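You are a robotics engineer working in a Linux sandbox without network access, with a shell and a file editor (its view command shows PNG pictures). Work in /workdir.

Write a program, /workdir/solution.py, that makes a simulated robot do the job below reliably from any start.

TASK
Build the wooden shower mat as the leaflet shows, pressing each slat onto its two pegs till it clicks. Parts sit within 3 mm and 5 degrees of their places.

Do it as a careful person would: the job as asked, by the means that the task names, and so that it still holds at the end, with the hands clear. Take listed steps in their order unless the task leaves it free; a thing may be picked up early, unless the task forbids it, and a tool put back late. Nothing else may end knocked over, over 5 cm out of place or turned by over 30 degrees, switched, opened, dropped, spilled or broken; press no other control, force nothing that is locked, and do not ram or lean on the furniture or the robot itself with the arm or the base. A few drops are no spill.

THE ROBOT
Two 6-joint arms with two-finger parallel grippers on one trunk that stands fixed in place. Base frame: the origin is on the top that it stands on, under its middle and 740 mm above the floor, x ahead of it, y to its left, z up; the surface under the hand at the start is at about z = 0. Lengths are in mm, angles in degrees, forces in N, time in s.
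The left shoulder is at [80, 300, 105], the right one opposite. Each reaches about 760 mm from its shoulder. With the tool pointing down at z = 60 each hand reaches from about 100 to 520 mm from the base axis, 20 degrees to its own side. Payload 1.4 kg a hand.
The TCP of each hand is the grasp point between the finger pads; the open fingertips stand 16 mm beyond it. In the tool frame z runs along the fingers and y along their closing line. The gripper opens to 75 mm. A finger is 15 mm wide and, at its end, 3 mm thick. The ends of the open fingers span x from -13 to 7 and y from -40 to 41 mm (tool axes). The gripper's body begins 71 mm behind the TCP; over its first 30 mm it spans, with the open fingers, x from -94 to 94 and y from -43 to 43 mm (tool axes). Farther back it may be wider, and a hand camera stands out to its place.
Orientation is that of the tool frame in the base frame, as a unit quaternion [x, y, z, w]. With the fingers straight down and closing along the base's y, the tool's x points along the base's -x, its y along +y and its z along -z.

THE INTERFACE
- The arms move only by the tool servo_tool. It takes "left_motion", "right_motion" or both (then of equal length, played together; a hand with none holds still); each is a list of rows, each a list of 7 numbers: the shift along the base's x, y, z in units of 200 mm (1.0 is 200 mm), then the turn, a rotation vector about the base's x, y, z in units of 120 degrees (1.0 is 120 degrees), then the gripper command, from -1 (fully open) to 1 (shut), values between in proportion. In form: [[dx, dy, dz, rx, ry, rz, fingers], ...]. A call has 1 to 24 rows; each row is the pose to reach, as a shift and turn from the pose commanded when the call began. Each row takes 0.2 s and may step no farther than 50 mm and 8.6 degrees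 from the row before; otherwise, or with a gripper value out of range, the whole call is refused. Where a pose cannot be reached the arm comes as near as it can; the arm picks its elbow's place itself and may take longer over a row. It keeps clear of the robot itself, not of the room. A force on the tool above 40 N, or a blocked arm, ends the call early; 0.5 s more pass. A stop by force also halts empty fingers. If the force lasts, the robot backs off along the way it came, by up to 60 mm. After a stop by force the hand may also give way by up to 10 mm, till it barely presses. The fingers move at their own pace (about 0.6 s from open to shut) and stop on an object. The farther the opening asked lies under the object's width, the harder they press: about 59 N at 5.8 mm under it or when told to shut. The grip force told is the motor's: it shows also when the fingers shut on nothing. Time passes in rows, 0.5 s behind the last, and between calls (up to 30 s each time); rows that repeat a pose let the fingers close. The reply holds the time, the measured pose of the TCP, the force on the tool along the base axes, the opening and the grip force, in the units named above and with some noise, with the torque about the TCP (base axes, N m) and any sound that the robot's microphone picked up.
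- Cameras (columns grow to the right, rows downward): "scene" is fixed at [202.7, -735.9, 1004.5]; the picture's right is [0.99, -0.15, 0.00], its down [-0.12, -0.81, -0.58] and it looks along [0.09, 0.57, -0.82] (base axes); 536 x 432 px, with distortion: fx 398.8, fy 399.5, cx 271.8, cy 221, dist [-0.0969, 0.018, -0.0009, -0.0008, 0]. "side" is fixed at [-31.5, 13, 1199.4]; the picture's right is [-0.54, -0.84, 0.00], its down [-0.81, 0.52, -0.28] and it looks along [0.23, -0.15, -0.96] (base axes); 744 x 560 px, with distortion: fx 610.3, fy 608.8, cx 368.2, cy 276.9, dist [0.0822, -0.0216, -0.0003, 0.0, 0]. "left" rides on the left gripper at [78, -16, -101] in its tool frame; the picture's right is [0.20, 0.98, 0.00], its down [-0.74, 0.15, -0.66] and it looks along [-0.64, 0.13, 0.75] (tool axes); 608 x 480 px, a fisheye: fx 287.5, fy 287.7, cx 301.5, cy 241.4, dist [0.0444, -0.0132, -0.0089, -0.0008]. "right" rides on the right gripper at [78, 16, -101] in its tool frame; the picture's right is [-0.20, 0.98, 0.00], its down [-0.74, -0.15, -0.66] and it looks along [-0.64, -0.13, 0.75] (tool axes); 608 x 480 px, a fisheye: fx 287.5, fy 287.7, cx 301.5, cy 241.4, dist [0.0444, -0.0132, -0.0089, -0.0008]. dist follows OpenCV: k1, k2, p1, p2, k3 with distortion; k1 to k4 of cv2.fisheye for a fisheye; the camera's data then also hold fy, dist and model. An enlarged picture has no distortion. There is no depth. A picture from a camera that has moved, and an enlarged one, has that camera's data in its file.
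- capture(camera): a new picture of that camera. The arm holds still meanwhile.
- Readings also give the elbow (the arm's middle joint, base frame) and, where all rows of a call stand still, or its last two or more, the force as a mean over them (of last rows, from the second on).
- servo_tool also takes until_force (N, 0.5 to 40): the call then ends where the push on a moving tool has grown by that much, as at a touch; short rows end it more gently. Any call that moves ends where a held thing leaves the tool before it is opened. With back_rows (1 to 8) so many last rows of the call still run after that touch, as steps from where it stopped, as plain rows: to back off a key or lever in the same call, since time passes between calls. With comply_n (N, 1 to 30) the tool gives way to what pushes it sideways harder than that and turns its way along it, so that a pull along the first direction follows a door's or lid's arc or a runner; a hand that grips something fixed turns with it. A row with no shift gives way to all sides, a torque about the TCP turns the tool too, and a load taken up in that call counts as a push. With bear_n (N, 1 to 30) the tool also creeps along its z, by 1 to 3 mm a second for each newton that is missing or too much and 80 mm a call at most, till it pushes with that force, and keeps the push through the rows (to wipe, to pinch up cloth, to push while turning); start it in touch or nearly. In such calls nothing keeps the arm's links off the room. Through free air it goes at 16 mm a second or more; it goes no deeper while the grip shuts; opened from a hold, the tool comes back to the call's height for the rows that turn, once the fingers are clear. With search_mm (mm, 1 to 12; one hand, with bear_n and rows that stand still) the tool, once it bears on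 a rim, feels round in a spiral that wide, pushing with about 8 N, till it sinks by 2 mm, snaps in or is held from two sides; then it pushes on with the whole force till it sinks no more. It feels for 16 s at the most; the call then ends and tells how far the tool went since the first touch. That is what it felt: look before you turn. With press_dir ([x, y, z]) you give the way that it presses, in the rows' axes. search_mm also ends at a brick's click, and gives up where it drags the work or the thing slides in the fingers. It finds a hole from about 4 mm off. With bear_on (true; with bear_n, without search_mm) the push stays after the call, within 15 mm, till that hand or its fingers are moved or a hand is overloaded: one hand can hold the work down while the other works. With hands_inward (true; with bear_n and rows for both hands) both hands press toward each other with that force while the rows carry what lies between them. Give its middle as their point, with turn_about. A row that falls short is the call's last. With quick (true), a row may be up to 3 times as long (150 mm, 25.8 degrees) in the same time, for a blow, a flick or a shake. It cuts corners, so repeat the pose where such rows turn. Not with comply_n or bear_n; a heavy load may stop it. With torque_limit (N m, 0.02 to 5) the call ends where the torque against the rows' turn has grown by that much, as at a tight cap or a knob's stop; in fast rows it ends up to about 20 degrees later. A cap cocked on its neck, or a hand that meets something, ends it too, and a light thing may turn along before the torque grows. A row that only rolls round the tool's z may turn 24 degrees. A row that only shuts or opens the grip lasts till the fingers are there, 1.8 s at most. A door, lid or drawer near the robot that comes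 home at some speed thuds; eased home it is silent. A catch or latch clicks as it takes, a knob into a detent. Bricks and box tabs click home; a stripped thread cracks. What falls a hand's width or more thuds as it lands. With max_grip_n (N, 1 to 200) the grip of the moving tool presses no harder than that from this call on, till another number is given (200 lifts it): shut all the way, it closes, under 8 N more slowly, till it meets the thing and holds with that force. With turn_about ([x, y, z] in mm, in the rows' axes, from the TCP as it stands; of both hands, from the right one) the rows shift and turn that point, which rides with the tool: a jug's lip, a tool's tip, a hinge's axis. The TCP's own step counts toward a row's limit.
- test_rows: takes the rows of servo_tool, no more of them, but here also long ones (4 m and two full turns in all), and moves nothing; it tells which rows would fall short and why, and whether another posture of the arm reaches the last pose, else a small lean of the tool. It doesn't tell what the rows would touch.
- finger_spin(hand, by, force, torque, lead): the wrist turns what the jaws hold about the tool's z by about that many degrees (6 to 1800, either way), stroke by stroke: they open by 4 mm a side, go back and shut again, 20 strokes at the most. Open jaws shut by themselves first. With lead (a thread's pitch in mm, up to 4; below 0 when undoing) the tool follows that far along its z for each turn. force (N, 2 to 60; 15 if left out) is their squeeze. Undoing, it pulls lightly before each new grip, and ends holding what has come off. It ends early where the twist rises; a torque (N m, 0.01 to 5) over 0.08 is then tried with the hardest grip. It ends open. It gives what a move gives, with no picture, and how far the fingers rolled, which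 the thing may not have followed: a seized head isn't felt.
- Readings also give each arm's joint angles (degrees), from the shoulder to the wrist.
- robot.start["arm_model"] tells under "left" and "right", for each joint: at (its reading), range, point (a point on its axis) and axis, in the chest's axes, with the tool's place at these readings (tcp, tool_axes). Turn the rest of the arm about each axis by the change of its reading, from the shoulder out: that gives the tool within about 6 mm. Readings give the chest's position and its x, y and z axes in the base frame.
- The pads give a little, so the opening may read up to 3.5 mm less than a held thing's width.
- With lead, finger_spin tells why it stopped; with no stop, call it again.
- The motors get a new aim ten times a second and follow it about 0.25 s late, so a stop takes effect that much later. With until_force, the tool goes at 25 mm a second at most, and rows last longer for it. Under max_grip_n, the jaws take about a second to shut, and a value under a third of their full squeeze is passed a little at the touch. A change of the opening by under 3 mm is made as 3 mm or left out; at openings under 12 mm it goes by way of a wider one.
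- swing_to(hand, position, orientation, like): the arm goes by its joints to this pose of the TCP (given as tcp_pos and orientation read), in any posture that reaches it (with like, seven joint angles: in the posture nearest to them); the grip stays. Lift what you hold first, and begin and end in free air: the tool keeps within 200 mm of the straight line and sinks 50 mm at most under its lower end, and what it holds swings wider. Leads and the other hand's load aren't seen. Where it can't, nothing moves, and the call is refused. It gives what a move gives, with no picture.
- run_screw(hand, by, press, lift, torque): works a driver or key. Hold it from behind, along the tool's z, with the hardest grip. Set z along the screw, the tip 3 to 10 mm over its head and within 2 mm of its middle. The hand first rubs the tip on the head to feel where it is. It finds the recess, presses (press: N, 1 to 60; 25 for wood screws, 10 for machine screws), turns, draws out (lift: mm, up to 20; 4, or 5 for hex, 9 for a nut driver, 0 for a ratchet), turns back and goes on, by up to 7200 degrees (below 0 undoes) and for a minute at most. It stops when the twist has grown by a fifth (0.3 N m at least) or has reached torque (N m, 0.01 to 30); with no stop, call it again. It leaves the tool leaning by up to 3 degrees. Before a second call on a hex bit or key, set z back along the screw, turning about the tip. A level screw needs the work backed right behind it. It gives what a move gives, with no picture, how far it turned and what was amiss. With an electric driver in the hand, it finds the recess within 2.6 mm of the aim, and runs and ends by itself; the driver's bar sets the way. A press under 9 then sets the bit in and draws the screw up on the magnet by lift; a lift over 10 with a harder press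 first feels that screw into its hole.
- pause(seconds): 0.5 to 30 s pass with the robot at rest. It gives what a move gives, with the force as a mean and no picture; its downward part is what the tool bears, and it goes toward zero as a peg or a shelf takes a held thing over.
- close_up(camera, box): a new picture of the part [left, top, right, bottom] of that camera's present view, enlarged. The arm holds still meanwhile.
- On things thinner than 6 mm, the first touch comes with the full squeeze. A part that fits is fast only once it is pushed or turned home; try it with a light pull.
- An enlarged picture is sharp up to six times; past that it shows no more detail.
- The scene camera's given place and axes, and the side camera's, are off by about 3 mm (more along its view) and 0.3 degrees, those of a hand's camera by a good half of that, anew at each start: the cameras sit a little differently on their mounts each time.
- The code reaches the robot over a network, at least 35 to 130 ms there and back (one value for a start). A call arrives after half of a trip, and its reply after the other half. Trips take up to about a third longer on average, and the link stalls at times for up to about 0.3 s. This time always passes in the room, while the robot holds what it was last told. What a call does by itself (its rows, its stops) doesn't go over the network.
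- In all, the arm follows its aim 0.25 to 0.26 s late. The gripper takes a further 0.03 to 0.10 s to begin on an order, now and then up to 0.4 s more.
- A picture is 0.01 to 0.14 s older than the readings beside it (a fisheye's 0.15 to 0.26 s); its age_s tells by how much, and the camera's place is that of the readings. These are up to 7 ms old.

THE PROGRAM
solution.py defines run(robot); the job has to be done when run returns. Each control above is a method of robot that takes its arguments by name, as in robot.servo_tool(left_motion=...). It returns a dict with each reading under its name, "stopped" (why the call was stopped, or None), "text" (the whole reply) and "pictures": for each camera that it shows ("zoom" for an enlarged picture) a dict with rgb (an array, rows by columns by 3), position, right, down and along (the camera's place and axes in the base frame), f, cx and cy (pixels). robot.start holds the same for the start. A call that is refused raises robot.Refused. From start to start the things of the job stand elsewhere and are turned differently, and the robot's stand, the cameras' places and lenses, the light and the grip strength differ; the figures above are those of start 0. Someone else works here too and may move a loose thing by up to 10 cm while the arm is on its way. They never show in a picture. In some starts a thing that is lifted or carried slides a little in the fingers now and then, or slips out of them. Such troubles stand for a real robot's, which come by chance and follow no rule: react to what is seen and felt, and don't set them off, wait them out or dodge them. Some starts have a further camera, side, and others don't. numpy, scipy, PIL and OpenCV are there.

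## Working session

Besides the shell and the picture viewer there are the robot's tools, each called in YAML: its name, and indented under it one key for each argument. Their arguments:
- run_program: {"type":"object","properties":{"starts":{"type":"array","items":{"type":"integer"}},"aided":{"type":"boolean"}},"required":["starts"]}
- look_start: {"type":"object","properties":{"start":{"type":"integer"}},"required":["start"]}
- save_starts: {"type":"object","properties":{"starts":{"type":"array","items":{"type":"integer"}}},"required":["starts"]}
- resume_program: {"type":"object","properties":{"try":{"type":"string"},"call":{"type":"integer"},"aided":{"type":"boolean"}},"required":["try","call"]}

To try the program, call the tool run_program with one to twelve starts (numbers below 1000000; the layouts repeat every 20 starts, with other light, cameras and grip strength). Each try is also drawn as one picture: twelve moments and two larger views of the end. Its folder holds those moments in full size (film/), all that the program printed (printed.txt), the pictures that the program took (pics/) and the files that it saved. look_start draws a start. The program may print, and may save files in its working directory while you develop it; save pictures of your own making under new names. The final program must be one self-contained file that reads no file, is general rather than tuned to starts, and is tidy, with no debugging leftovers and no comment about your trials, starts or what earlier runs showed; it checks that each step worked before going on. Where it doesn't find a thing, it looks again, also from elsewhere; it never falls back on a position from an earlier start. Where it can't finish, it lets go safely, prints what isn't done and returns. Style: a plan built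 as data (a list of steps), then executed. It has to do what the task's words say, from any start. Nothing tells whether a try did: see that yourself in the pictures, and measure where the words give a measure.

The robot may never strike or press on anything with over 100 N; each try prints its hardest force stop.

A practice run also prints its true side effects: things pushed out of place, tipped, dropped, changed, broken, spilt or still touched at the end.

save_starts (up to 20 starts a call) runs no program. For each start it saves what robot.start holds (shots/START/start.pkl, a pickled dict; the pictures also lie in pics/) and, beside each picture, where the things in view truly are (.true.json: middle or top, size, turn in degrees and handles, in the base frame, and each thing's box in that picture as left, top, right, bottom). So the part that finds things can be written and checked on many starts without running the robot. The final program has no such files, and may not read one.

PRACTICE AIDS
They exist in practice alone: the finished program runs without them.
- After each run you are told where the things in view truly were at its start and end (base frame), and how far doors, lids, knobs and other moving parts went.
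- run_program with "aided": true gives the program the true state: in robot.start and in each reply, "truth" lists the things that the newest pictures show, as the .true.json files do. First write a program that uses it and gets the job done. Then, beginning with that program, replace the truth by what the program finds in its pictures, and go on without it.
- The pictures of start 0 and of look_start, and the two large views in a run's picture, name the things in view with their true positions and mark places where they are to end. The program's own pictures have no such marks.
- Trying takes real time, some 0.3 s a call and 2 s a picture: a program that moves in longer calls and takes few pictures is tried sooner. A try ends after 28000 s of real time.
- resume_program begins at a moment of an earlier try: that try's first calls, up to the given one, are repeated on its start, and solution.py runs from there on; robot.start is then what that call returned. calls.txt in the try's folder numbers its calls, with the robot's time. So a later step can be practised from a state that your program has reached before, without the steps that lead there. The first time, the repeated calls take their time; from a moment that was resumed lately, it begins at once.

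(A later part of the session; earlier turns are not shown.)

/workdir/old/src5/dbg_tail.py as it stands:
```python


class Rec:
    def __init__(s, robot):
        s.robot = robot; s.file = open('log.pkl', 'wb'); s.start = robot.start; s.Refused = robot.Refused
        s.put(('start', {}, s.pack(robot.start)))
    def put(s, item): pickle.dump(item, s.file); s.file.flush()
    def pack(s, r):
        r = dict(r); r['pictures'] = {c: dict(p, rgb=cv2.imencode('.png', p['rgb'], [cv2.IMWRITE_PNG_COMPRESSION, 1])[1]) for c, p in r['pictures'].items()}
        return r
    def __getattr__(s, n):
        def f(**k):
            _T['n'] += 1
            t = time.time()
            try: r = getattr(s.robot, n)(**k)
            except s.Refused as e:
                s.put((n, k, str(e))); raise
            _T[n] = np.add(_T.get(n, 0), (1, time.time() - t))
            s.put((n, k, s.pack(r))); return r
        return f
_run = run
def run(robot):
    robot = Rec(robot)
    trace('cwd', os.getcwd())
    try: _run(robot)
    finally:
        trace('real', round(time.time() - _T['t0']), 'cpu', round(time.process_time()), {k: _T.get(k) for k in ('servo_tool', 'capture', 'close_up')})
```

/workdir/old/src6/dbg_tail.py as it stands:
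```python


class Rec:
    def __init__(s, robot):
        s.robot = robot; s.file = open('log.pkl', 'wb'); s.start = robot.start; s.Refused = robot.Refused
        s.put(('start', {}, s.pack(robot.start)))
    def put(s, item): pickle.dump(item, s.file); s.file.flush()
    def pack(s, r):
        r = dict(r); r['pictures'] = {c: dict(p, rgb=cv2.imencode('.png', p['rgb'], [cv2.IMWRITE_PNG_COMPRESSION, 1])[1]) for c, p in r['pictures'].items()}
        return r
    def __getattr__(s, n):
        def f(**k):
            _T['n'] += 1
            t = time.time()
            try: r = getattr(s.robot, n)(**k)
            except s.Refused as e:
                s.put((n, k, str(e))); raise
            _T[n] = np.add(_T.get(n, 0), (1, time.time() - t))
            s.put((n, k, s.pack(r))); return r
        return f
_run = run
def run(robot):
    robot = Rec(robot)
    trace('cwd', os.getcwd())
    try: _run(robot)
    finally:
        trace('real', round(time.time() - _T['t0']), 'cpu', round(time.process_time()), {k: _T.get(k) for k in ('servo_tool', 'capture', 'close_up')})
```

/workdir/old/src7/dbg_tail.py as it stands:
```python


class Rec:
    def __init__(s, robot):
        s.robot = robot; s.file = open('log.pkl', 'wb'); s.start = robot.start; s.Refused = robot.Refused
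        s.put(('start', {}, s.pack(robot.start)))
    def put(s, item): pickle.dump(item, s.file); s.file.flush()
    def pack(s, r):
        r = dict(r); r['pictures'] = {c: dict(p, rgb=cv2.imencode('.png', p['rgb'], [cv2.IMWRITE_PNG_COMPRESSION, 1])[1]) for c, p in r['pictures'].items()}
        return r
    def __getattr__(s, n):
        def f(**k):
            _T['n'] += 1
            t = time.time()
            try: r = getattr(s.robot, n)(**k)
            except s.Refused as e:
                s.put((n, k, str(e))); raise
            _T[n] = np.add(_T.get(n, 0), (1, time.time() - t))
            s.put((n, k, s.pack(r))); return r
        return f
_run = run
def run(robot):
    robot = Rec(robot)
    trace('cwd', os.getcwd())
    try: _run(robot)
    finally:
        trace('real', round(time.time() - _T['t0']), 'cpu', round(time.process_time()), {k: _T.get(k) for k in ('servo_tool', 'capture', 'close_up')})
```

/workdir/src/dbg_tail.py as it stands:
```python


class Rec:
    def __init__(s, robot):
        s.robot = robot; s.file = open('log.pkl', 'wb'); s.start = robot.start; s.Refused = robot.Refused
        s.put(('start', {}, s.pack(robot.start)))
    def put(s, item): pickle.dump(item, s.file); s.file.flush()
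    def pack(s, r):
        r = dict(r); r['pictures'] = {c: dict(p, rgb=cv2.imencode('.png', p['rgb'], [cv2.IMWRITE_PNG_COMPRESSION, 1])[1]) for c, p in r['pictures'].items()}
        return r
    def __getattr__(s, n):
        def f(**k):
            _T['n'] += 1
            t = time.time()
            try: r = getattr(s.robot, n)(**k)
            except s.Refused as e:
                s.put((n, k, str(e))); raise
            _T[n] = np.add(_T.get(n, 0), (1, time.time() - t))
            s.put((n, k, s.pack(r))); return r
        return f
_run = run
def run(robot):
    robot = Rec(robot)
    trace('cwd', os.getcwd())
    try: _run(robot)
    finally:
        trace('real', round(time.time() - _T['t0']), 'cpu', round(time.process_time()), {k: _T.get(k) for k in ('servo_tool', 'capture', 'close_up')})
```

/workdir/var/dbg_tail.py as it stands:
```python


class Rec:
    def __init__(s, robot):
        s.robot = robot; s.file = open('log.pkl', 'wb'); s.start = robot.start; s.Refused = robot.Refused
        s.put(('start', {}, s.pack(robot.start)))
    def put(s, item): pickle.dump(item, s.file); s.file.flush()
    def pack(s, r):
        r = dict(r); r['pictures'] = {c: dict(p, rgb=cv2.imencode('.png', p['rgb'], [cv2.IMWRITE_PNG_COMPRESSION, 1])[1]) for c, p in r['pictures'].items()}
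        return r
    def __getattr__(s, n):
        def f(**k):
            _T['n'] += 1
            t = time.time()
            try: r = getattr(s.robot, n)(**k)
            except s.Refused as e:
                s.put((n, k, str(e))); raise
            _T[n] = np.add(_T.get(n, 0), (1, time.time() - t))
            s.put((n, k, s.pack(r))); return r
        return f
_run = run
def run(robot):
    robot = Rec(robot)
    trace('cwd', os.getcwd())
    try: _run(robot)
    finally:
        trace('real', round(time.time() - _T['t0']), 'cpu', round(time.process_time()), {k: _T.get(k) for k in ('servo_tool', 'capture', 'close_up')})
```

```bash
cd /workdir && cat build.sh && wc -l src/*.py
```

```text
#!/bin/bash
# build.sh -> dev build with tracing;  build.sh drop -> the same with test drops;  build.sh final -> tidy build
cd /workdir
if [ "$1" = final ]; then cat src/[a-z]_*.py | grep -v '#DBG' > solution.py
else cat src/a_geom.py src/dbg_head.py src/[b-z]_*.py $([ "$1" = drop ] && echo src/dbg_drop.py) src/dbg_tail.py > solution.py; fi
python -m py_compile solution.py && wc -l solution.py
  142 src/a_geom.py
  520 src/b_vision.py
  235 src/c_arm.py
  122 src/d_bench.py
   18 src/dbg_drop.py
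   14 src/dbg_head.py
   27 src/dbg_tail.py
  103 src/e_plan.py
   21 src/exp4.py
   12 src/exp5.py
    9 src/exp_common.py
  462 src/f_work.py
 1685 total
```

```bash
cd /workdir && cat src/a_geom.py src/b_vision.py
```

```text
import collections
import copy
import functools
import itertools
import re

import cv2
import numpy as np
from scipy.optimize import linear_sum_assignment
from scipy.spatial import ConvexHull
from scipy.spatial.transform import Rotation


# ---------------------------------------------------------------- poses (4 x 4, mm)

def pose(position=(0, 0, 0), rotation=None):
    result = np.eye(4)
    result[:3, 3] = position
    if rotation is not None:
        result[:3, :3] = rotation
    return result


def turn(vector):
    """The rotation matrix of a rotation vector in degrees."""
    return cv2.Rodrigues(np.radians(np.asarray(vector, float)))[0]


def turn_vector(rotation):
    return np.degrees(Rotation.from_matrix(rotation).as_rotvec())


def flat_pose(x, y, z, yaw=0.0):
    return pose((x, y, z), turn((0, 0, yaw)))


def inverse(frame):
    return pose(-frame[:3, :3].T @ frame[:3, 3], frame[:3, :3].T)


def apply(frame, points):
    return np.asarray(points) @ frame[:3, :3].T + frame[:3, 3]


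def difference(start, end):
    """Shift and turn (base axes) that lead from one pose to another."""
    return np.r_[end[:3, 3] - start[:3, 3], turn_vector(end[:3, :3] @ start[:3, :3].T)]


def displaced(frame, step):
    return pose(frame[:3, 3] + step[:3], turn(step[3:]) @ frame[:3, :3])


def raised(frame, height):
    return pose((0, 0, height)) @ frame


def pointing_down(yaw=0.0, pitch=0.0):
    """The tool's orientation with the fingers down, leaning their tips by pitch toward the heading yaw."""
    return turn((0, 0, yaw)) @ turn((0, -pitch, 0)) @ np.diag([-1.0, 1.0, -1.0])


def yaw_of(frame):
    return np.degrees(np.arctan2(frame[1, 0], frame[0, 0]))


def tilt_of(frame):
    return np.degrees(np.arccos(np.clip(frame[2, 2], -1, 1)))


def norm(vector):
    return float(np.linalg.norm(vector))


# ---------------------------------------------------------------- kinematics

LEVERAGE = np.array([1, 1, 1, 3, 3, 3])     # a turn of one degree counts like a shift of three mm


class Chain:
    """The six joints of one arm, from the model that the robot tells."""

    def __init__(self, start, hand):
        model = start["arm_model"][hand]
        chest = pose(start["chest position"], np.array(start["chest axes"]).T)
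        self.used = [j for j, (low, high) in enumerate(model["range"]) if high > low]
        self.rest = np.array(model["at"])[self.used]
        self.limits = np.array(model["range"])[self.used]
        self.points = apply(chest, np.array(model["point"])[self.used])
        axes = np.array(model["axis"])[self.used] @ chest[:3, :3].T
        self.axes = axes / np.linalg.norm(axes, axis=1, keepdims=True)
        tool_axes = Rotation.from_matrix(np.array(model["tool_axes"]).T).as_matrix()
        self.tool = chest @ pose(model["tcp"], tool_axes)

    def shifted(self, shift):
        other = copy.copy(self)
        other.points, other.tool = self.points + shift, pose(shift) @ self.tool
        return other

    def joints(self, angles):
        """The tool's pose, and a point and the axis of each joint."""
        frame, points, axes = np.eye(4), [], []
        for point, axis, change in zip(self.points, self.axes, angles - self.rest):
            points.append(apply(frame, point))
            axes.append(frame[:3, :3] @ axis)
            rotation = turn(axis * change)
            frame = frame @ pose(point - rotation @ point, rotation)
        return frame @ self.tool, np.array(points), np.array(axes)

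    def forward(self, angles):
        return self.joints(angles)[0]

    def jacobian(self, angles):
        """The tool's pose, and its shift (mm) and turn (degrees) per degree of each joint."""
        frame, points, axes = self.joints(angles)
        return frame, np.vstack([np.radians(np.cross(axes, frame[:3, 3] - points)).T, axes.T])

    def facing(self, target):
        """Angles to start a search from: the arm at rest, swung toward the target and rolled like it."""
        angles = self.rest.copy()
        (x0, y0, _), (x1, y1, _) = (frame[:3, 3] - self.points[0] for frame in (self.tool, target))
        angles[0] += np.degrees(np.arctan2(y1, x1) - np.arctan2(y0, x0)) * self.axes[0, 2]
        frame, _, axes = self.joints(angles)
        angles[5] += difference(frame, target)[3:] @ axes[5]
        return np.clip(angles, *self.limits.T)

    def solve(self, target, seed, error=0.0, margin=0.0):
        """Readings at which the tool is at the target, given the joints' error, and by how much they miss it."""
        angles, low, high = seed, self.limits[:, 0] + margin, self.limits[:, 1] - margin
        for _ in range(30):
            frame, jacobian = self.jacobian(angles + error)
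            miss = difference(frame, target) * LEVERAGE
            if norm(miss) < 0.01:
                break
            jacobian = jacobian * LEVERAGE[:, None]
            slope = jacobian.T @ miss
            jacobian[:, ((angles <= low) & (slope < 0)) | ((angles >= high) & (slope > 0))] = 0
            step = np.linalg.solve(jacobian.T @ jacobian + 0.02 * np.eye(6), jacobian.T @ miss)
            before, angles = angles, np.clip(angles + step * 25 / max(np.abs(step).max(), 25), low, high)
            if norm(angles - before) < 0.005:
                break
        return angles, norm(miss)


# ---------------------------------------------------------------- the kit (mm, in the grid's frame)

SLAT = np.array([140.0, 40.0, 16.0])
BOARD_TOP, BAR_TOP, PEG_TOP, STOP_TOP = 12.0, 18.0, 28.0, 18.5
HOME_HEIGHT = 26.8      # of the middle of a slat that has clicked
ON_PEGS = PEG_TOP + SLAT[2] / 2 - HOME_HEIGHT     # how much higher it is when it lies on top of its pegs
BOARD_HALF = (165.0, 430.0)
LEAFLET_HALF = 250.0
PEG_RADIUS, PEG_OFFSET = 4.4, 45.0
COLOURS = {"cream": (190, 158, 110), "orange": (165, 93, 48), "brown": (72, 48, 38),
           "board": (125, 128, 118), "bar": (54, 54, 54), "peg": (205, 200, 190),
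           "stop": (200, 158, 50), "table": (190, 172, 142), "other": (40, 40, 40)}
MATERIALS = list(COLOURS)
WOODS, OTHER = MATERIALS[:3], MATERIALS.index("other")


def box(frame, size, material):
    return frame, np.asarray(size, float) / 2, MATERIALS.index(material)


def block(x, y, length, width, low, high, material, yaw=0.0):
    return box(flat_pose(0, 0, 0, yaw) @ pose((x, y, (low + high) / 2)), (length, width, high - low), material)


def moved(frame, boxes):
    return [(frame @ own, half, material) for own, half, material in boxes]


def materials_of(boxes):
    """The boxes' materials by their numbers; the number -1 stands for none of them."""
    return np.array([material for _, _, material in boxes] + [OTHER])


def distance_to(boxes, points):
    """The least distance from any of the points to any of the boxes; below zero if one lies inside."""
    least = np.inf
    for frame, half, _ in boxes:
        beyond = np.abs((points - frame[:3, 3]) @ frame[:3, :3]) - half
        least = min(least, (np.linalg.norm(np.maximum(beyond, 0), axis=1) + np.minimum(beyond.max(1), 0)).min())
    return least


def near(boxes, frame, radius):
    return [one for one in boxes if distance_to([one], frame[None, :3, 3]) < radius]


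def slat_model(colour):
    return [box(np.eye(4), SLAT, colour)]


def seat_pose(quarter, across):
    """Where a slat sits when it is home."""
    return flat_pose(0, 0, 0, 90 * quarter) @ pose((76, across, HOME_HEIGHT))


def grid_model():
    boxes = [block(0, 0, 304, 6, BOARD_TOP, BAR_TOP, "bar", yaw) for yaw in (0, 90)]
    for yaw in (0, 90, 180, 270):
        boxes.append(block(149, 0, 6, 304, BOARD_TOP, BAR_TOP, "bar", yaw))
        boxes += [block(x, 76, 16, 152, BOARD_TOP, BAR_TOP, "bar", yaw) for x in (31, 121)]
        boxes += [block(76, y, 152, 6, BOARD_TOP, BAR_TOP - 1, "bar", yaw) for y in (26, 76, 126)]
    return boxes


def stop_model():
    return [block(157, y, 8, length, BOARD_TOP, STOP_TOP, "stop", yaw)
            for yaw in (0, 90, 180, 270) for y, length in ((0, 36), (142, 38), (-142, 38))]


def board_model():
    return [block(0, 0, 2 * BOARD_HALF[0], 2 * BOARD_HALF[1], 0, BOARD_TOP, "board"),
            block(0, 0, 3000, 3000, -20, 0, "table")]


def leaflet_model():
    """The room behind the grid that is left to the leaflet, which leans back there."""
    return [box(pose((270, 0, 133), turn((0, -54, 0))), (326, 2 * LEAFLET_HALF, 4), "other")]


PEGS = np.array([apply(seat_pose(quarter, across), (along, 0, 0))[:2]
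                 for quarter in range(4) for across in (26, 76, 126) for along in (-PEG_OFFSET, PEG_OFFSET)])


def peg_model():
    return [block(x, y, 2 * PEG_RADIUS, 2 * PEG_RADIUS, BAR_TOP, PEG_TOP, "peg") for x, y in PEGS]


# ---------------------------------------------------------------- pictures

def features(rgb):
    """Brightness and two hues on a log scale, where light and colour cast only add a constant."""
    red, green, blue = np.moveaxis(np.log(np.asarray(rgb, np.float32) + 10), -1, 0)
    return np.stack([(red + green + blue) / 6, 1.5 * (red - green), green - blue], -1)


LOOKS = features(list(COLOURS.values()))
FINGER = np.array([(x, y, z) for z, xs, ys in ((18, (-6, 7), (-1.5, 5)), (-7, (-30, 8), (-1.5, 10)),
                                               (-62, (-62, 10), (-1.5, 31)))
                   for x in xs for y in ys], float)


class View:
    """A picture with its camera's pose; for a hand's camera, with the parts that the hand hides."""

    def __init__(self, picture, tool=None, gap=None):
        self.rgb = picture["rgb"]
        self.image = features(cv2.GaussianBlur(self.rgb.astype(np.float32), (0, 0), 0.7))
        axes = np.array([picture["right"], picture["down"], picture["along"]]).T
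        self.camera = pose(picture["position"], Rotation.from_matrix(axes).as_matrix())
        self.focal = np.array([picture["f"], picture.get("fy", picture["f"])])
        self.centre = np.array([picture["cx"], picture["cy"]])
        self.model, self.dist = picture.get("model"), picture.get("dist")
        self.tool, self.tint = tool, np.zeros(3)
        self.clear = np.full(self.rgb.shape[:2], 255, np.uint8)
        if self.model == "fisheye":
            cv2.circle(self.clear, tuple(int(c) for c in self.centre), 515, 0, 400)
        if tool is not None:
            self.hide_hand(gap)
        self.clear = cv2.erode(self.clear, np.ones((5, 5), np.uint8), borderValue=0)

    def correct(self, tool):
        """Carry the camera along to a better estimate of the tool's pose."""
        self.camera, self.tool = tool @ inverse(self.tool) @ self.camera, tool

    def hide_hand(self, gap):
        shares = np.linspace(0, 1, 8)[:, None, None, None]
        for side in (-1, 1):
            corners = (FINGER + (0, gap / 2, 0)) * (1, side, 1)
            points = (corners[:, None] * shares + corners[None] * (1 - shares)).reshape(-1, 3)
            hull = cv2.convexHull(self.project(apply(self.tool, points)).round().astype(np.int32))
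            cv2.fillConvexPoly(self.clear, hull, 0)
        rim = self.project(apply(self.tool, [(18, y, -70) for y in np.linspace(-70, 70, 15)]))
        below = rim[[-1, 0]] * (3, 1) + (-2 * self.centre[0], 4 * self.rgb.shape[0])
        cv2.fillPoly(self.clear, [np.vstack([rim, below]).round().astype(np.int32)], 0)

    def project(self, points):
        x, y, z = np.moveaxis(apply(inverse(self.camera), points), -1, 0)
        if self.model == "fisheye":
            radius = np.maximum(np.hypot(x, y), 1e-9)
            angle = np.minimum(np.arctan2(radius, z), 1.4)
            scale = angle * np.polyval(np.r_[self.dist[::-1], 1], angle ** 2) / radius
            x, y = x * scale, y * scale
        else:
            x, y = x / np.maximum(z, 1.0), y / np.maximum(z, 1.0)
            if self.model is not None:
                k1, k2, p1, p2, k3 = self.dist
                r2 = np.minimum(x * x + y * y, 2.0)
                scale = 1 + r2 * (k1 + r2 * (k2 + r2 * k3))
                x, y = (x * scale + 2 * p1 * x * y + p2 * (r2 + 2 * x * x),
                        y * scale + p1 * (r2 + 2 * y * y) + 2 * p2 * x * y)
        return np.clip(np.stack([x, y], -1) * self.focal + self.centre, -1e4, 1e4)

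    def sample(self, pixels):
        pixels = pixels.astype(np.float32)
        return cv2.remap(self.image, pixels[..., 0], pixels[..., 1], cv2.INTER_LINEAR,
                         borderMode=cv2.BORDER_REPLICATE)

    def shows(self, pixels):
        height, width = self.clear.shape
        columns, rows = np.moveaxis(pixels.round().astype(int), -1, 0)
        return self.clear[rows.clip(0, height - 1), columns.clip(0, width - 1)] > 0


def cast(eye, targets, boxes):
    """The first box on the way from the eye through each target (-1: none), and its depth (1: the target)."""
    rays = (targets - eye).astype(np.float32)
    depth, first = np.full(len(rays), np.inf, np.float32), np.full(len(rays), -1)
    for index, (frame, half, _) in enumerate(boxes):
        origin = ((eye - frame[:3, 3]) @ frame[:3, :3]).astype(np.float32)[:, None]
        slope = 1 / (frame[:3, :3].T.astype(np.float32) @ rays.T + np.float32(1e-9))
        middle, reach = -origin * slope, np.abs(slope) * half.astype(np.float32)[:, None]
        enter, leave = (middle - reach).max(0), (middle + reach).min(0)
        hit = (enter < leave) & (enter > 0) & (enter < depth)
        depth[hit], first[hit] = enter[hit], index
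    return first, depth


def outline(boxes, eye, spacing):
    """Points on the boxes' outlines as seen from the eye, and on the creases at the ends of slats.

    With each come the edge's direction and the box's number.
    """
    points, directions, owners = [np.zeros((0, 3))], [np.zeros((0, 3))], [np.zeros(0, int)]
    for index, (frame, half, material) in enumerate(boxes):
        if MATERIALS[material] in ("peg", "table", "other"):
            continue
        local_eye = apply(inverse(frame), eye)
        for axis, a, b in ((0, 1, 2), (1, 2, 0), (2, 0, 1)):
            count = max(2, int(2 * half[axis] / spacing))
            for sign_a, sign_b in itertools.product((-1, 1), repeat=2):
                faces_seen = int(sign_a * local_eye[a] > half[a]) + int(sign_b * local_eye[b] > half[b])
                if faces_seen == 1 or (faces_seen == 2 and axis == 1 and MATERIALS[material] in WOODS):
                    line = np.zeros((count, 3))
                    line[:, axis] = ((np.arange(count) + 0.5) * 2 / count - 1) * half[axis]
                    line[:, a], line[:, b] = sign_a * half[a], sign_b * half[b]
                    points.append(apply(frame, line))
                    directions.append(np.tile(frame[:3, axis], (count, 1)))
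                    owners.append(np.full(count, index))
    return np.vstack(points), np.vstack(directions), np.concatenate(owners)


def summits(score, allowed, offsets):
    """The heights of the allowed local maxima in each row of a score (0 elsewhere), and their exact offsets."""
    left, middle, right = score[:, :-2], score[:, 1:-1], score[:, 2:]
    peak = (middle > left) & (middle >= right) & allowed[:, 1:-1] & (left != 0) & (right != 0)
< truncated lines 350-388 >
...ticmethod
    def borders(seen, own, flank):
        """Which points lie between two plain surfaces that look unlike."""
        plain = ~(np.isin(seen, (MATERIALS.index("peg"), OTHER)) | flank & ~own)[1:3].any(0)
        return plain & (seen[0] == seen[1]) & (seen[2] == seen[3]) & (seen[1] != seen[2]) & own[1:3].any(0)

    def changes(self, low, high, shifts):
        """Offsets along the normals (pixels), and how the look changes there, as a mean over shifts along the edge."""
        offsets = np.arange(low - 4, high + 4.1, 0.5)
        line = self.pixels[:, None] + offsets[:, None] * self.normals[:, None]
        along = self.normals[:, None, ::-1] * (1, -1)
        profile = np.mean([self.view.sample(line + shift * along) for shift in shifts], axis=0)
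        # Pictures show a change of brightness sharply, but smear a change of hue.
        light = np.exp(2 * profile[..., 0])
        brightening = (light[:, 7:-3] - light[:, 3:-7]) / (2 * cv2.blur(light, (33, 1))[:, 5:-5])
        change = np.dstack([brightening, 0.8 * (profile[:, 10:, 1:] - profile[:, :-10, 1:])])
        return offsets[5:-5], change * self.view.shows(line[:, 5:-5])[..., None]

    def search(self, seen, own, flank, reach):
        """Up to three places along each normal (pixels; far off: none) with the expected change of colour."""
        contrast = LOOKS[seen[2]] - LOOKS[seen[1]] + np.outer(self.crease * (flank[0] - 0.5), (0.3, 0, 0))
        size = np.linalg.norm(contrast, axis=1, keepdims=True)
        offsets, change = self.changes(-reach, reach, (-1.5, 0, 1.5))
        score = (change * (contrast / size)[:, None]).sum(2)
        alike = (score > 0.5 * np.linalg.norm(change, axis=2)) & (score > np.maximum(0.15 * size, 0.025))
        strength, place = summits(score, alike, offsets)
        strength[strength < 0.4 * strength.max(1, keepdims=True)] = 0
        return strongest(strength, place)

    def residuals(self, change):
        """How far each edge point lies from the nearest place found, once the body has moved by change."""
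        shift = ((self.view.project(apply(change, self.points)) - self.pixels) * self.normals).sum(1)
        misses = self.found - shift[:, None]
        return np.take_along_axis(misses, np.abs(misses).argmin(1)[:, None], 1)[:, 0]

    def jacobian(self, pivot):
        gradient = np.stack([((self.view.project(self.points + 0.1 * axis) - self.pixels) * self.normals).sum(1)
                             for axis in np.eye(3)], 1) * 10
        return np.hstack([gradient, np.radians(np.cross(self.points - pivot, gradient))])


class Rim(Edges):
    """The edges of a slat close to the camera, before any background: its top ends at the first sharp change."""

    @staticmethod
    def borders(seen, own, flank):
        return own[1] != own[2]

    def search(self, seen, own, flank, reach):
        inward = own[2] & ~own[1]
        self.normals[inward] *= -1
        offsets, change = self.changes(-reach - 8, reach, (-3, -1.5, 0, 1.5, 3))
        score = np.linalg.norm(change * (1, 0.5, 0.5), axis=2)
        strength, place = summits(score, (score > 0.06) & (score == cv2.dilate(score, np.ones((1, 9)))), offsets)
        on_top = ~(flank.any(0) | self.crease)[:, None]
        return strongest(strength * np.where(on_top, np.cumsum(strength > 0, axis=1) == 1, place > -reach), place)


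class Fit:
    """The pose of a body that best matches the edges in some views, starting from a guess.

    doubt: how far off the guess may be (mm and degrees, in the guess's own axes, about pivot).
    reaches: how far the edges are searched in each round (pixels).
    """

    def __init__(self, views, model, guess, doubt, others=(), reaches=(12, 6, 3), spacing=3.0, pivot=None, kind=Edges):
        pivot = guess[:3, 3] if pivot is None else pivot
        axes = np.kron(np.eye(2), guess[:3, :3])
        prior = axes @ np.diag(4 / np.asarray(doubt, float) ** 2) @ axes.T
        self.pose, total = guess, np.zeros(6)
        for reach in reaches:
            self.edges = [kind(view, moved(self.pose, model), list(others), spacing, reach) for view in views]
            jacobian = np.vstack([edges.jacobian(pivot + total[:3]) for edges in self.edges])
            about, step = pose(pivot + total[:3]), np.zeros(6)
            for width in np.geomspace(reach * 1.2, max(reach / 3, 1.2), 8):
                change = displaced(about, step) @ inverse(about)
                misses = np.concatenate([edges.residuals(change) for edges in self.edges])
                weights = np.maximum(1 - (misses / width) ** 2, 0) ** 2 / max(width / 2, 1) ** 2
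                information = (jacobian.T * weights) @ jacobian
                step = step + np.linalg.solve(information + prior,
                                              jacobian.T @ (weights * misses) - prior @ (total + step))
            change = displaced(about, step) @ inverse(about)
            self.pose, total = change @ self.pose, total + step
        self.misses = np.concatenate([edges.residuals(change) for edges in self.edges])
        matched = np.abs(self.misses) < 1.5
        self.count = int(matched.sum())
        self.share = self.count / max((matched | ~np.concatenate([edges.crease for edges in self.edges])).sum(), 1)
        self.score = np.maximum(1 - (self.misses / 1.5) ** 2, 0).sum() * self.share
        self.spread = np.sqrt(np.diag(axes.T @ np.linalg.inv(information + prior) @ axes)) * 2  #DBG


def fit_slat(views, colour, guess, doubt, others, reaches):
    """The best fit of a slat near a guess; if it matches only in part, it is tried farther along its axis."""
    fits = [Fit(views, slat_model(colour), guess, doubt, others, reaches, spacing=2.0)]
    shifts = (0, -8, 8, -16, 16, -26, 26) if 0.4 < fits[0].share < 0.9 else (0,)
    fits += [Fit(views, slat_model(colour), fits[0].pose @ pose((shift, 0, 0)), doubt, others, reaches, spacing=2.0)
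             for shift in shifts[1:]]
    return max(zip(fits, shifts), key=lambda choice: choice[0].score * (1 - abs(choice[1]) / 200))[0]


def plane_points(frame, half_x, half_y, step):
    """A raster of points in a frame's xy plane; rows go along x, columns along y."""
    xs, ys = (np.arange(-round(half / step), round(half / step) + 1) * step for half in (half_x, half_y))
    return apply(frame, np.stack(np.meshgrid(xs, ys, [0.0], indexing="ij"), -1)[:, :, 0])


def detail(image, valid, width):
    """The image less its local mean, so that soft shadows drop out."""
    weight = valid.astype(np.float32)[..., None]
    mean = cv2.GaussianBlur(image * weight, (0, 0), width)
    mean /= cv2.GaussianBlur(weight, (0, 0), width)[..., None] + 1e-3
    return cv2.GaussianBlur((image - mean) * weight, (0, 0), 0.8)


def peaks(score, count, spacing):
    """The indices of the highest local maxima of a map, best first."""
    top = score == cv2.dilate(score, np.ones((spacing, spacing), np.uint8))
    places = np.argwhere(top)
    return places[np.argsort(-score[top])[:count]]


def grid_shifts(view, model, guess, others, radius, count):
    """Likely poses of the grid near a guess, by matching its pattern in the plane of its bars."""
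    step, eye = 2.0, view.camera[:3, 3]
    margin = int(radius / step)
    points = plane_points(raised(guess, BAR_TOP), 180, 180, step)
    boxes = moved(guess, model)
    first, _ = cast(eye, points.reshape(-1, 3), boxes)
    expected = LOOKS[materials_of(boxes)[first]].reshape(points.shape)
    expected = detail(expected, np.ones(points.shape[:2]), 8)
    wide = plane_points(raised(guess, BAR_TOP), 180 + margin * step, 180 + margin * step, step)
    pixels = view.project(wide)
    valid = view.shows(pixels) & (cast(eye, wide.reshape(-1, 3), others)[0] < 0).reshape(wide.shape[:2])
    rays = wide - eye
    steepness = (np.abs(rays[..., 2]) / np.linalg.norm(rays, axis=2)).astype(np.float32)
    seen = detail(view.sample(pixels), valid, 8) * steepness[..., None] ** 2
    score = cv2.matchTemplate(seen, expected, cv2.TM_CCORR)
    return [guess @ pose((*(place - margin) * step, 0)) for place in peaks(score, count, 5)]


def unlikeness(looks, others):
    return np.linalg.norm((looks - others) * (0.5, 1, 1), axis=-1)


def slat_marks(view, plane, half_x, half_y, count, known, colour=None):
    """Places in a plane where a slat-sized patch is more wood-coloured than all that is round it.

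    With a colour: where it is more like that colour than the known things there would make it.
    """
    step, marks = 2.5, []
    points = plane_points(plane, half_x + 85, half_y + 85, step)
    pixels = view.project(points)
    looks = view.sample(pixels) - view.tint
    first = cast(view.camera[:3, 3], points.reshape(-1, 3), known)[0].reshape(points.shape[:2])
    if colour is None:
        wood, valid = looks @ (-0.3, 1.0, 1.3), view.shows(pixels) & (first < 0)
    else:
        behind, sought = materials_of(known)[first], MATERIALS.index(colour)
        wood = np.clip(2 * (unlikeness(looks, LOOKS[behind]) - unlikeness(looks, LOOKS[sought])), 0, 0.6)
        valid = view.shows(pixels) & (behind != sought) & (behind != OTHER)
    layers = np.stack([wood * valid, valid], -1).astype(np.float32)
    middle = (np.array(wood.shape[::-1]) - 1) / 2
    for yaw in range(0, 180, 5):
        cos, sin = abs(np.cos(np.radians(yaw))), abs(np.sin(np.radians(yaw)))
        size = (np.array([[cos, sin], [sin, cos]]) @ wood.shape[::-1]).astype(int)
        warp = cv2.getRotationMatrix2D(tuple(middle), -yaw, 1)
        warp[:, 2] += (size - 1) / 2 - middle
        turned = cv2.warpAffine(layers, warp, tuple(size))

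        def patch(length, width, along=0, across=0):
            sums = np.roll(cv2.blur(turned, (width, length)), (-along, -across), (0, 1))
            return sums[..., 0] / (sums[..., 1] + 1e-3), sums[..., 1]

        pairs = [((17, 9, along, 0), (17, 3, along, side * 11)) for along in (-18, 0, 18) for side in (-1, 1)]
        pairs += [((9, 9, end * 21, 0), (3, 11, end * 31, 0)) for end in (-1, 1)]
        score = 0
        for inner, outer in pairs:
            (inside, inside_seen), (outside, outside_seen) = patch(*inner), patch(*outer)
            contrast = (inside - outside) / (np.abs(inside - outside) + 0.2)
            score = score + np.where(np.minimum(inside_seen, outside_seen) > 0.4, contrast, 0.15) / len(pairs)
        back = cv2.invertAffineTransform(warp)
        for row, column in peaks(score.astype(np.float32), 3 * count, 15):
            y, x = (back @ (column, row, 1) - middle) * step
            if abs(x) <= half_x and abs(y) <= half_y and score[row, column] > 0.3:
                marks.append((score[row, column], plane @ flat_pose(x, y, 0, yaw)))
    chosen = []
    for _, mark in sorted(marks, key=lambda mark: -mark[0]):
        if len(chosen) < count and not any(overlapping(mark, other) for other in chosen):
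            chosen.append(mark)
    return chosen


def axis_gaps(one, other):
    """The ways from points on one slat's long axis to points on another's."""
    line = np.linspace(-50, 50, 21)[:, None] * (1, 0, 0)
    return (apply(one, line)[:, None] - apply(other, line)[None]).reshape(-1, 3)


def overlapping(one, other):
    """Whether two slats cover each other, seen from above."""
    return np.linalg.norm(axis_gaps(one, other)[:, :2], axis=1).min() < 28


def in_line(one, other):
    return overlapping(one, other) and abs(one[:2, 0] @ other[:2, 0]) > 0.85 * norm(one[:2, 0]) * norm(other[:2, 0])


def clashing(one, other):
    """Whether two slats would need the same room."""
    return np.linalg.norm(axis_gaps(one, other) / (28, 28, 11), axis=1).min() < 1


def heights(points, boxes):
    """The height of the highest box under each point."""
    eye = np.r_[points[:, :2].mean(0), 3000.0]
    return eye[2] * (1 - np.minimum(cast(eye, points * (1, 1, 0) + (0, 0, BOARD_TOP), boxes)[1], 1.1)
                     * (1 - BOARD_TOP / eye[2]))


def resting_poses(mark, grounds):
    """The ways a slat can lie on any of these sets of boxes at a place known to a few mm, likeliest first."""
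    level = flat_pose(*mark[:2, 3], 0, yaw_of(mark))
    underside = plane_points(pose((0, 0, -SLAT[2] / 2)), 70, 20, 2.0).reshape(-1, 3)
    grounds = [[one for one in near(boxes, mark, 85) if one[2] != OTHER] for boxes in grounds]
    probes, poses = apply(level, [(0, 0, 0), (0, 5, 0), (0, -5, 0), (8, 0, 0), (-8, 0, 0)]), []
    for supports, probe in itertools.product({len(boxes): boxes for boxes in grounds}.values(), probes):
        frame = level
        for _ in range(3):
            points = apply(frame, underside)
            points[:, 2] = heights(points, supports).round(1)
            planes = ConvexHull(np.vstack([points, probe - (0, 0, 50)]), qhull_options="QJ").equations
            planes = planes[planes[:, 2] > 0.75]
            plane = planes[np.argmin(-(planes[:, :2] @ probe[:2] + planes[:, 3]) / planes[:, 2])]
            along = np.cross(np.cross((0, 0, 1), level[:3, 0]), plane[:3])
            along /= norm(along)
            height = (SLAT[2] / 2 - plane[:2] @ level[:2, 3] - plane[3]) / plane[2]
            frame = pose((*level[:2, 3], height), np.array([along, np.cross(plane[:3], along), plane[:3]]).T)
            if tilt_of(frame) < 12:
                break
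        if all(norm(difference(frame, other)) > 3 for other in poses):
            poses.append(frame)
    return poses


def tint_of(view, grid):
    """How the light and the camera shift colours in this picture, from the look of the board."""
    pixels = view.project(plane_points(raised(grid, BOARD_TOP), 155, 420, 6))
    looks = view.sample(pixels)[view.shows(pixels)]
    if len(looks) < 100:
        return np.zeros(3)
    looks = looks[looks[:, 0] > np.percentile(looks[:, 0], 35)]
    return np.median(looks[looks[:, 1] <= np.percentile(looks[:, 1], 50)], axis=0) - LOOKS[MATERIALS.index("board")]


def slat_colour(views, frame, others):
    """The material that the top of a slat lying there looks like.

    None if too little of it shows; "other" if what is known to lie behind it would look the same.
    """
    points = plane_points(frame @ pose((0, 0, SLAT[2] / 2)), 55, 12, 3).reshape(-1, 1, 3)
    looks, behind = [], []
    for view in views:
        pixels = view.project(points)
        first, depth = cast(view.camera[:3, 3], points[:, 0], others)
        seen = view.shows(pixels)[:, 0] & (depth > 1)
        looks.append(view.sample(pixels)[seen, 0] - view.tint)
        behind.append(materials_of(others)[first[seen]])
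    looks = np.vstack(looks)
    if len(looks) < 60:
        return None
    shares = np.bincount(np.concatenate(behind), minlength=len(MATERIALS)) / len(looks)
    distances = unlikeness(LOOKS, np.median(looks, axis=0))
    for index in map(MATERIALS.index, ("stop", "peg", "table")):
        distances[index] *= 1.5 if shares[index] > 0.75 else np.inf
    return "other" if shares[distances.argmin()] > 0.75 or distances.min() > 0.4 else MATERIALS[distances.argmin()]
```

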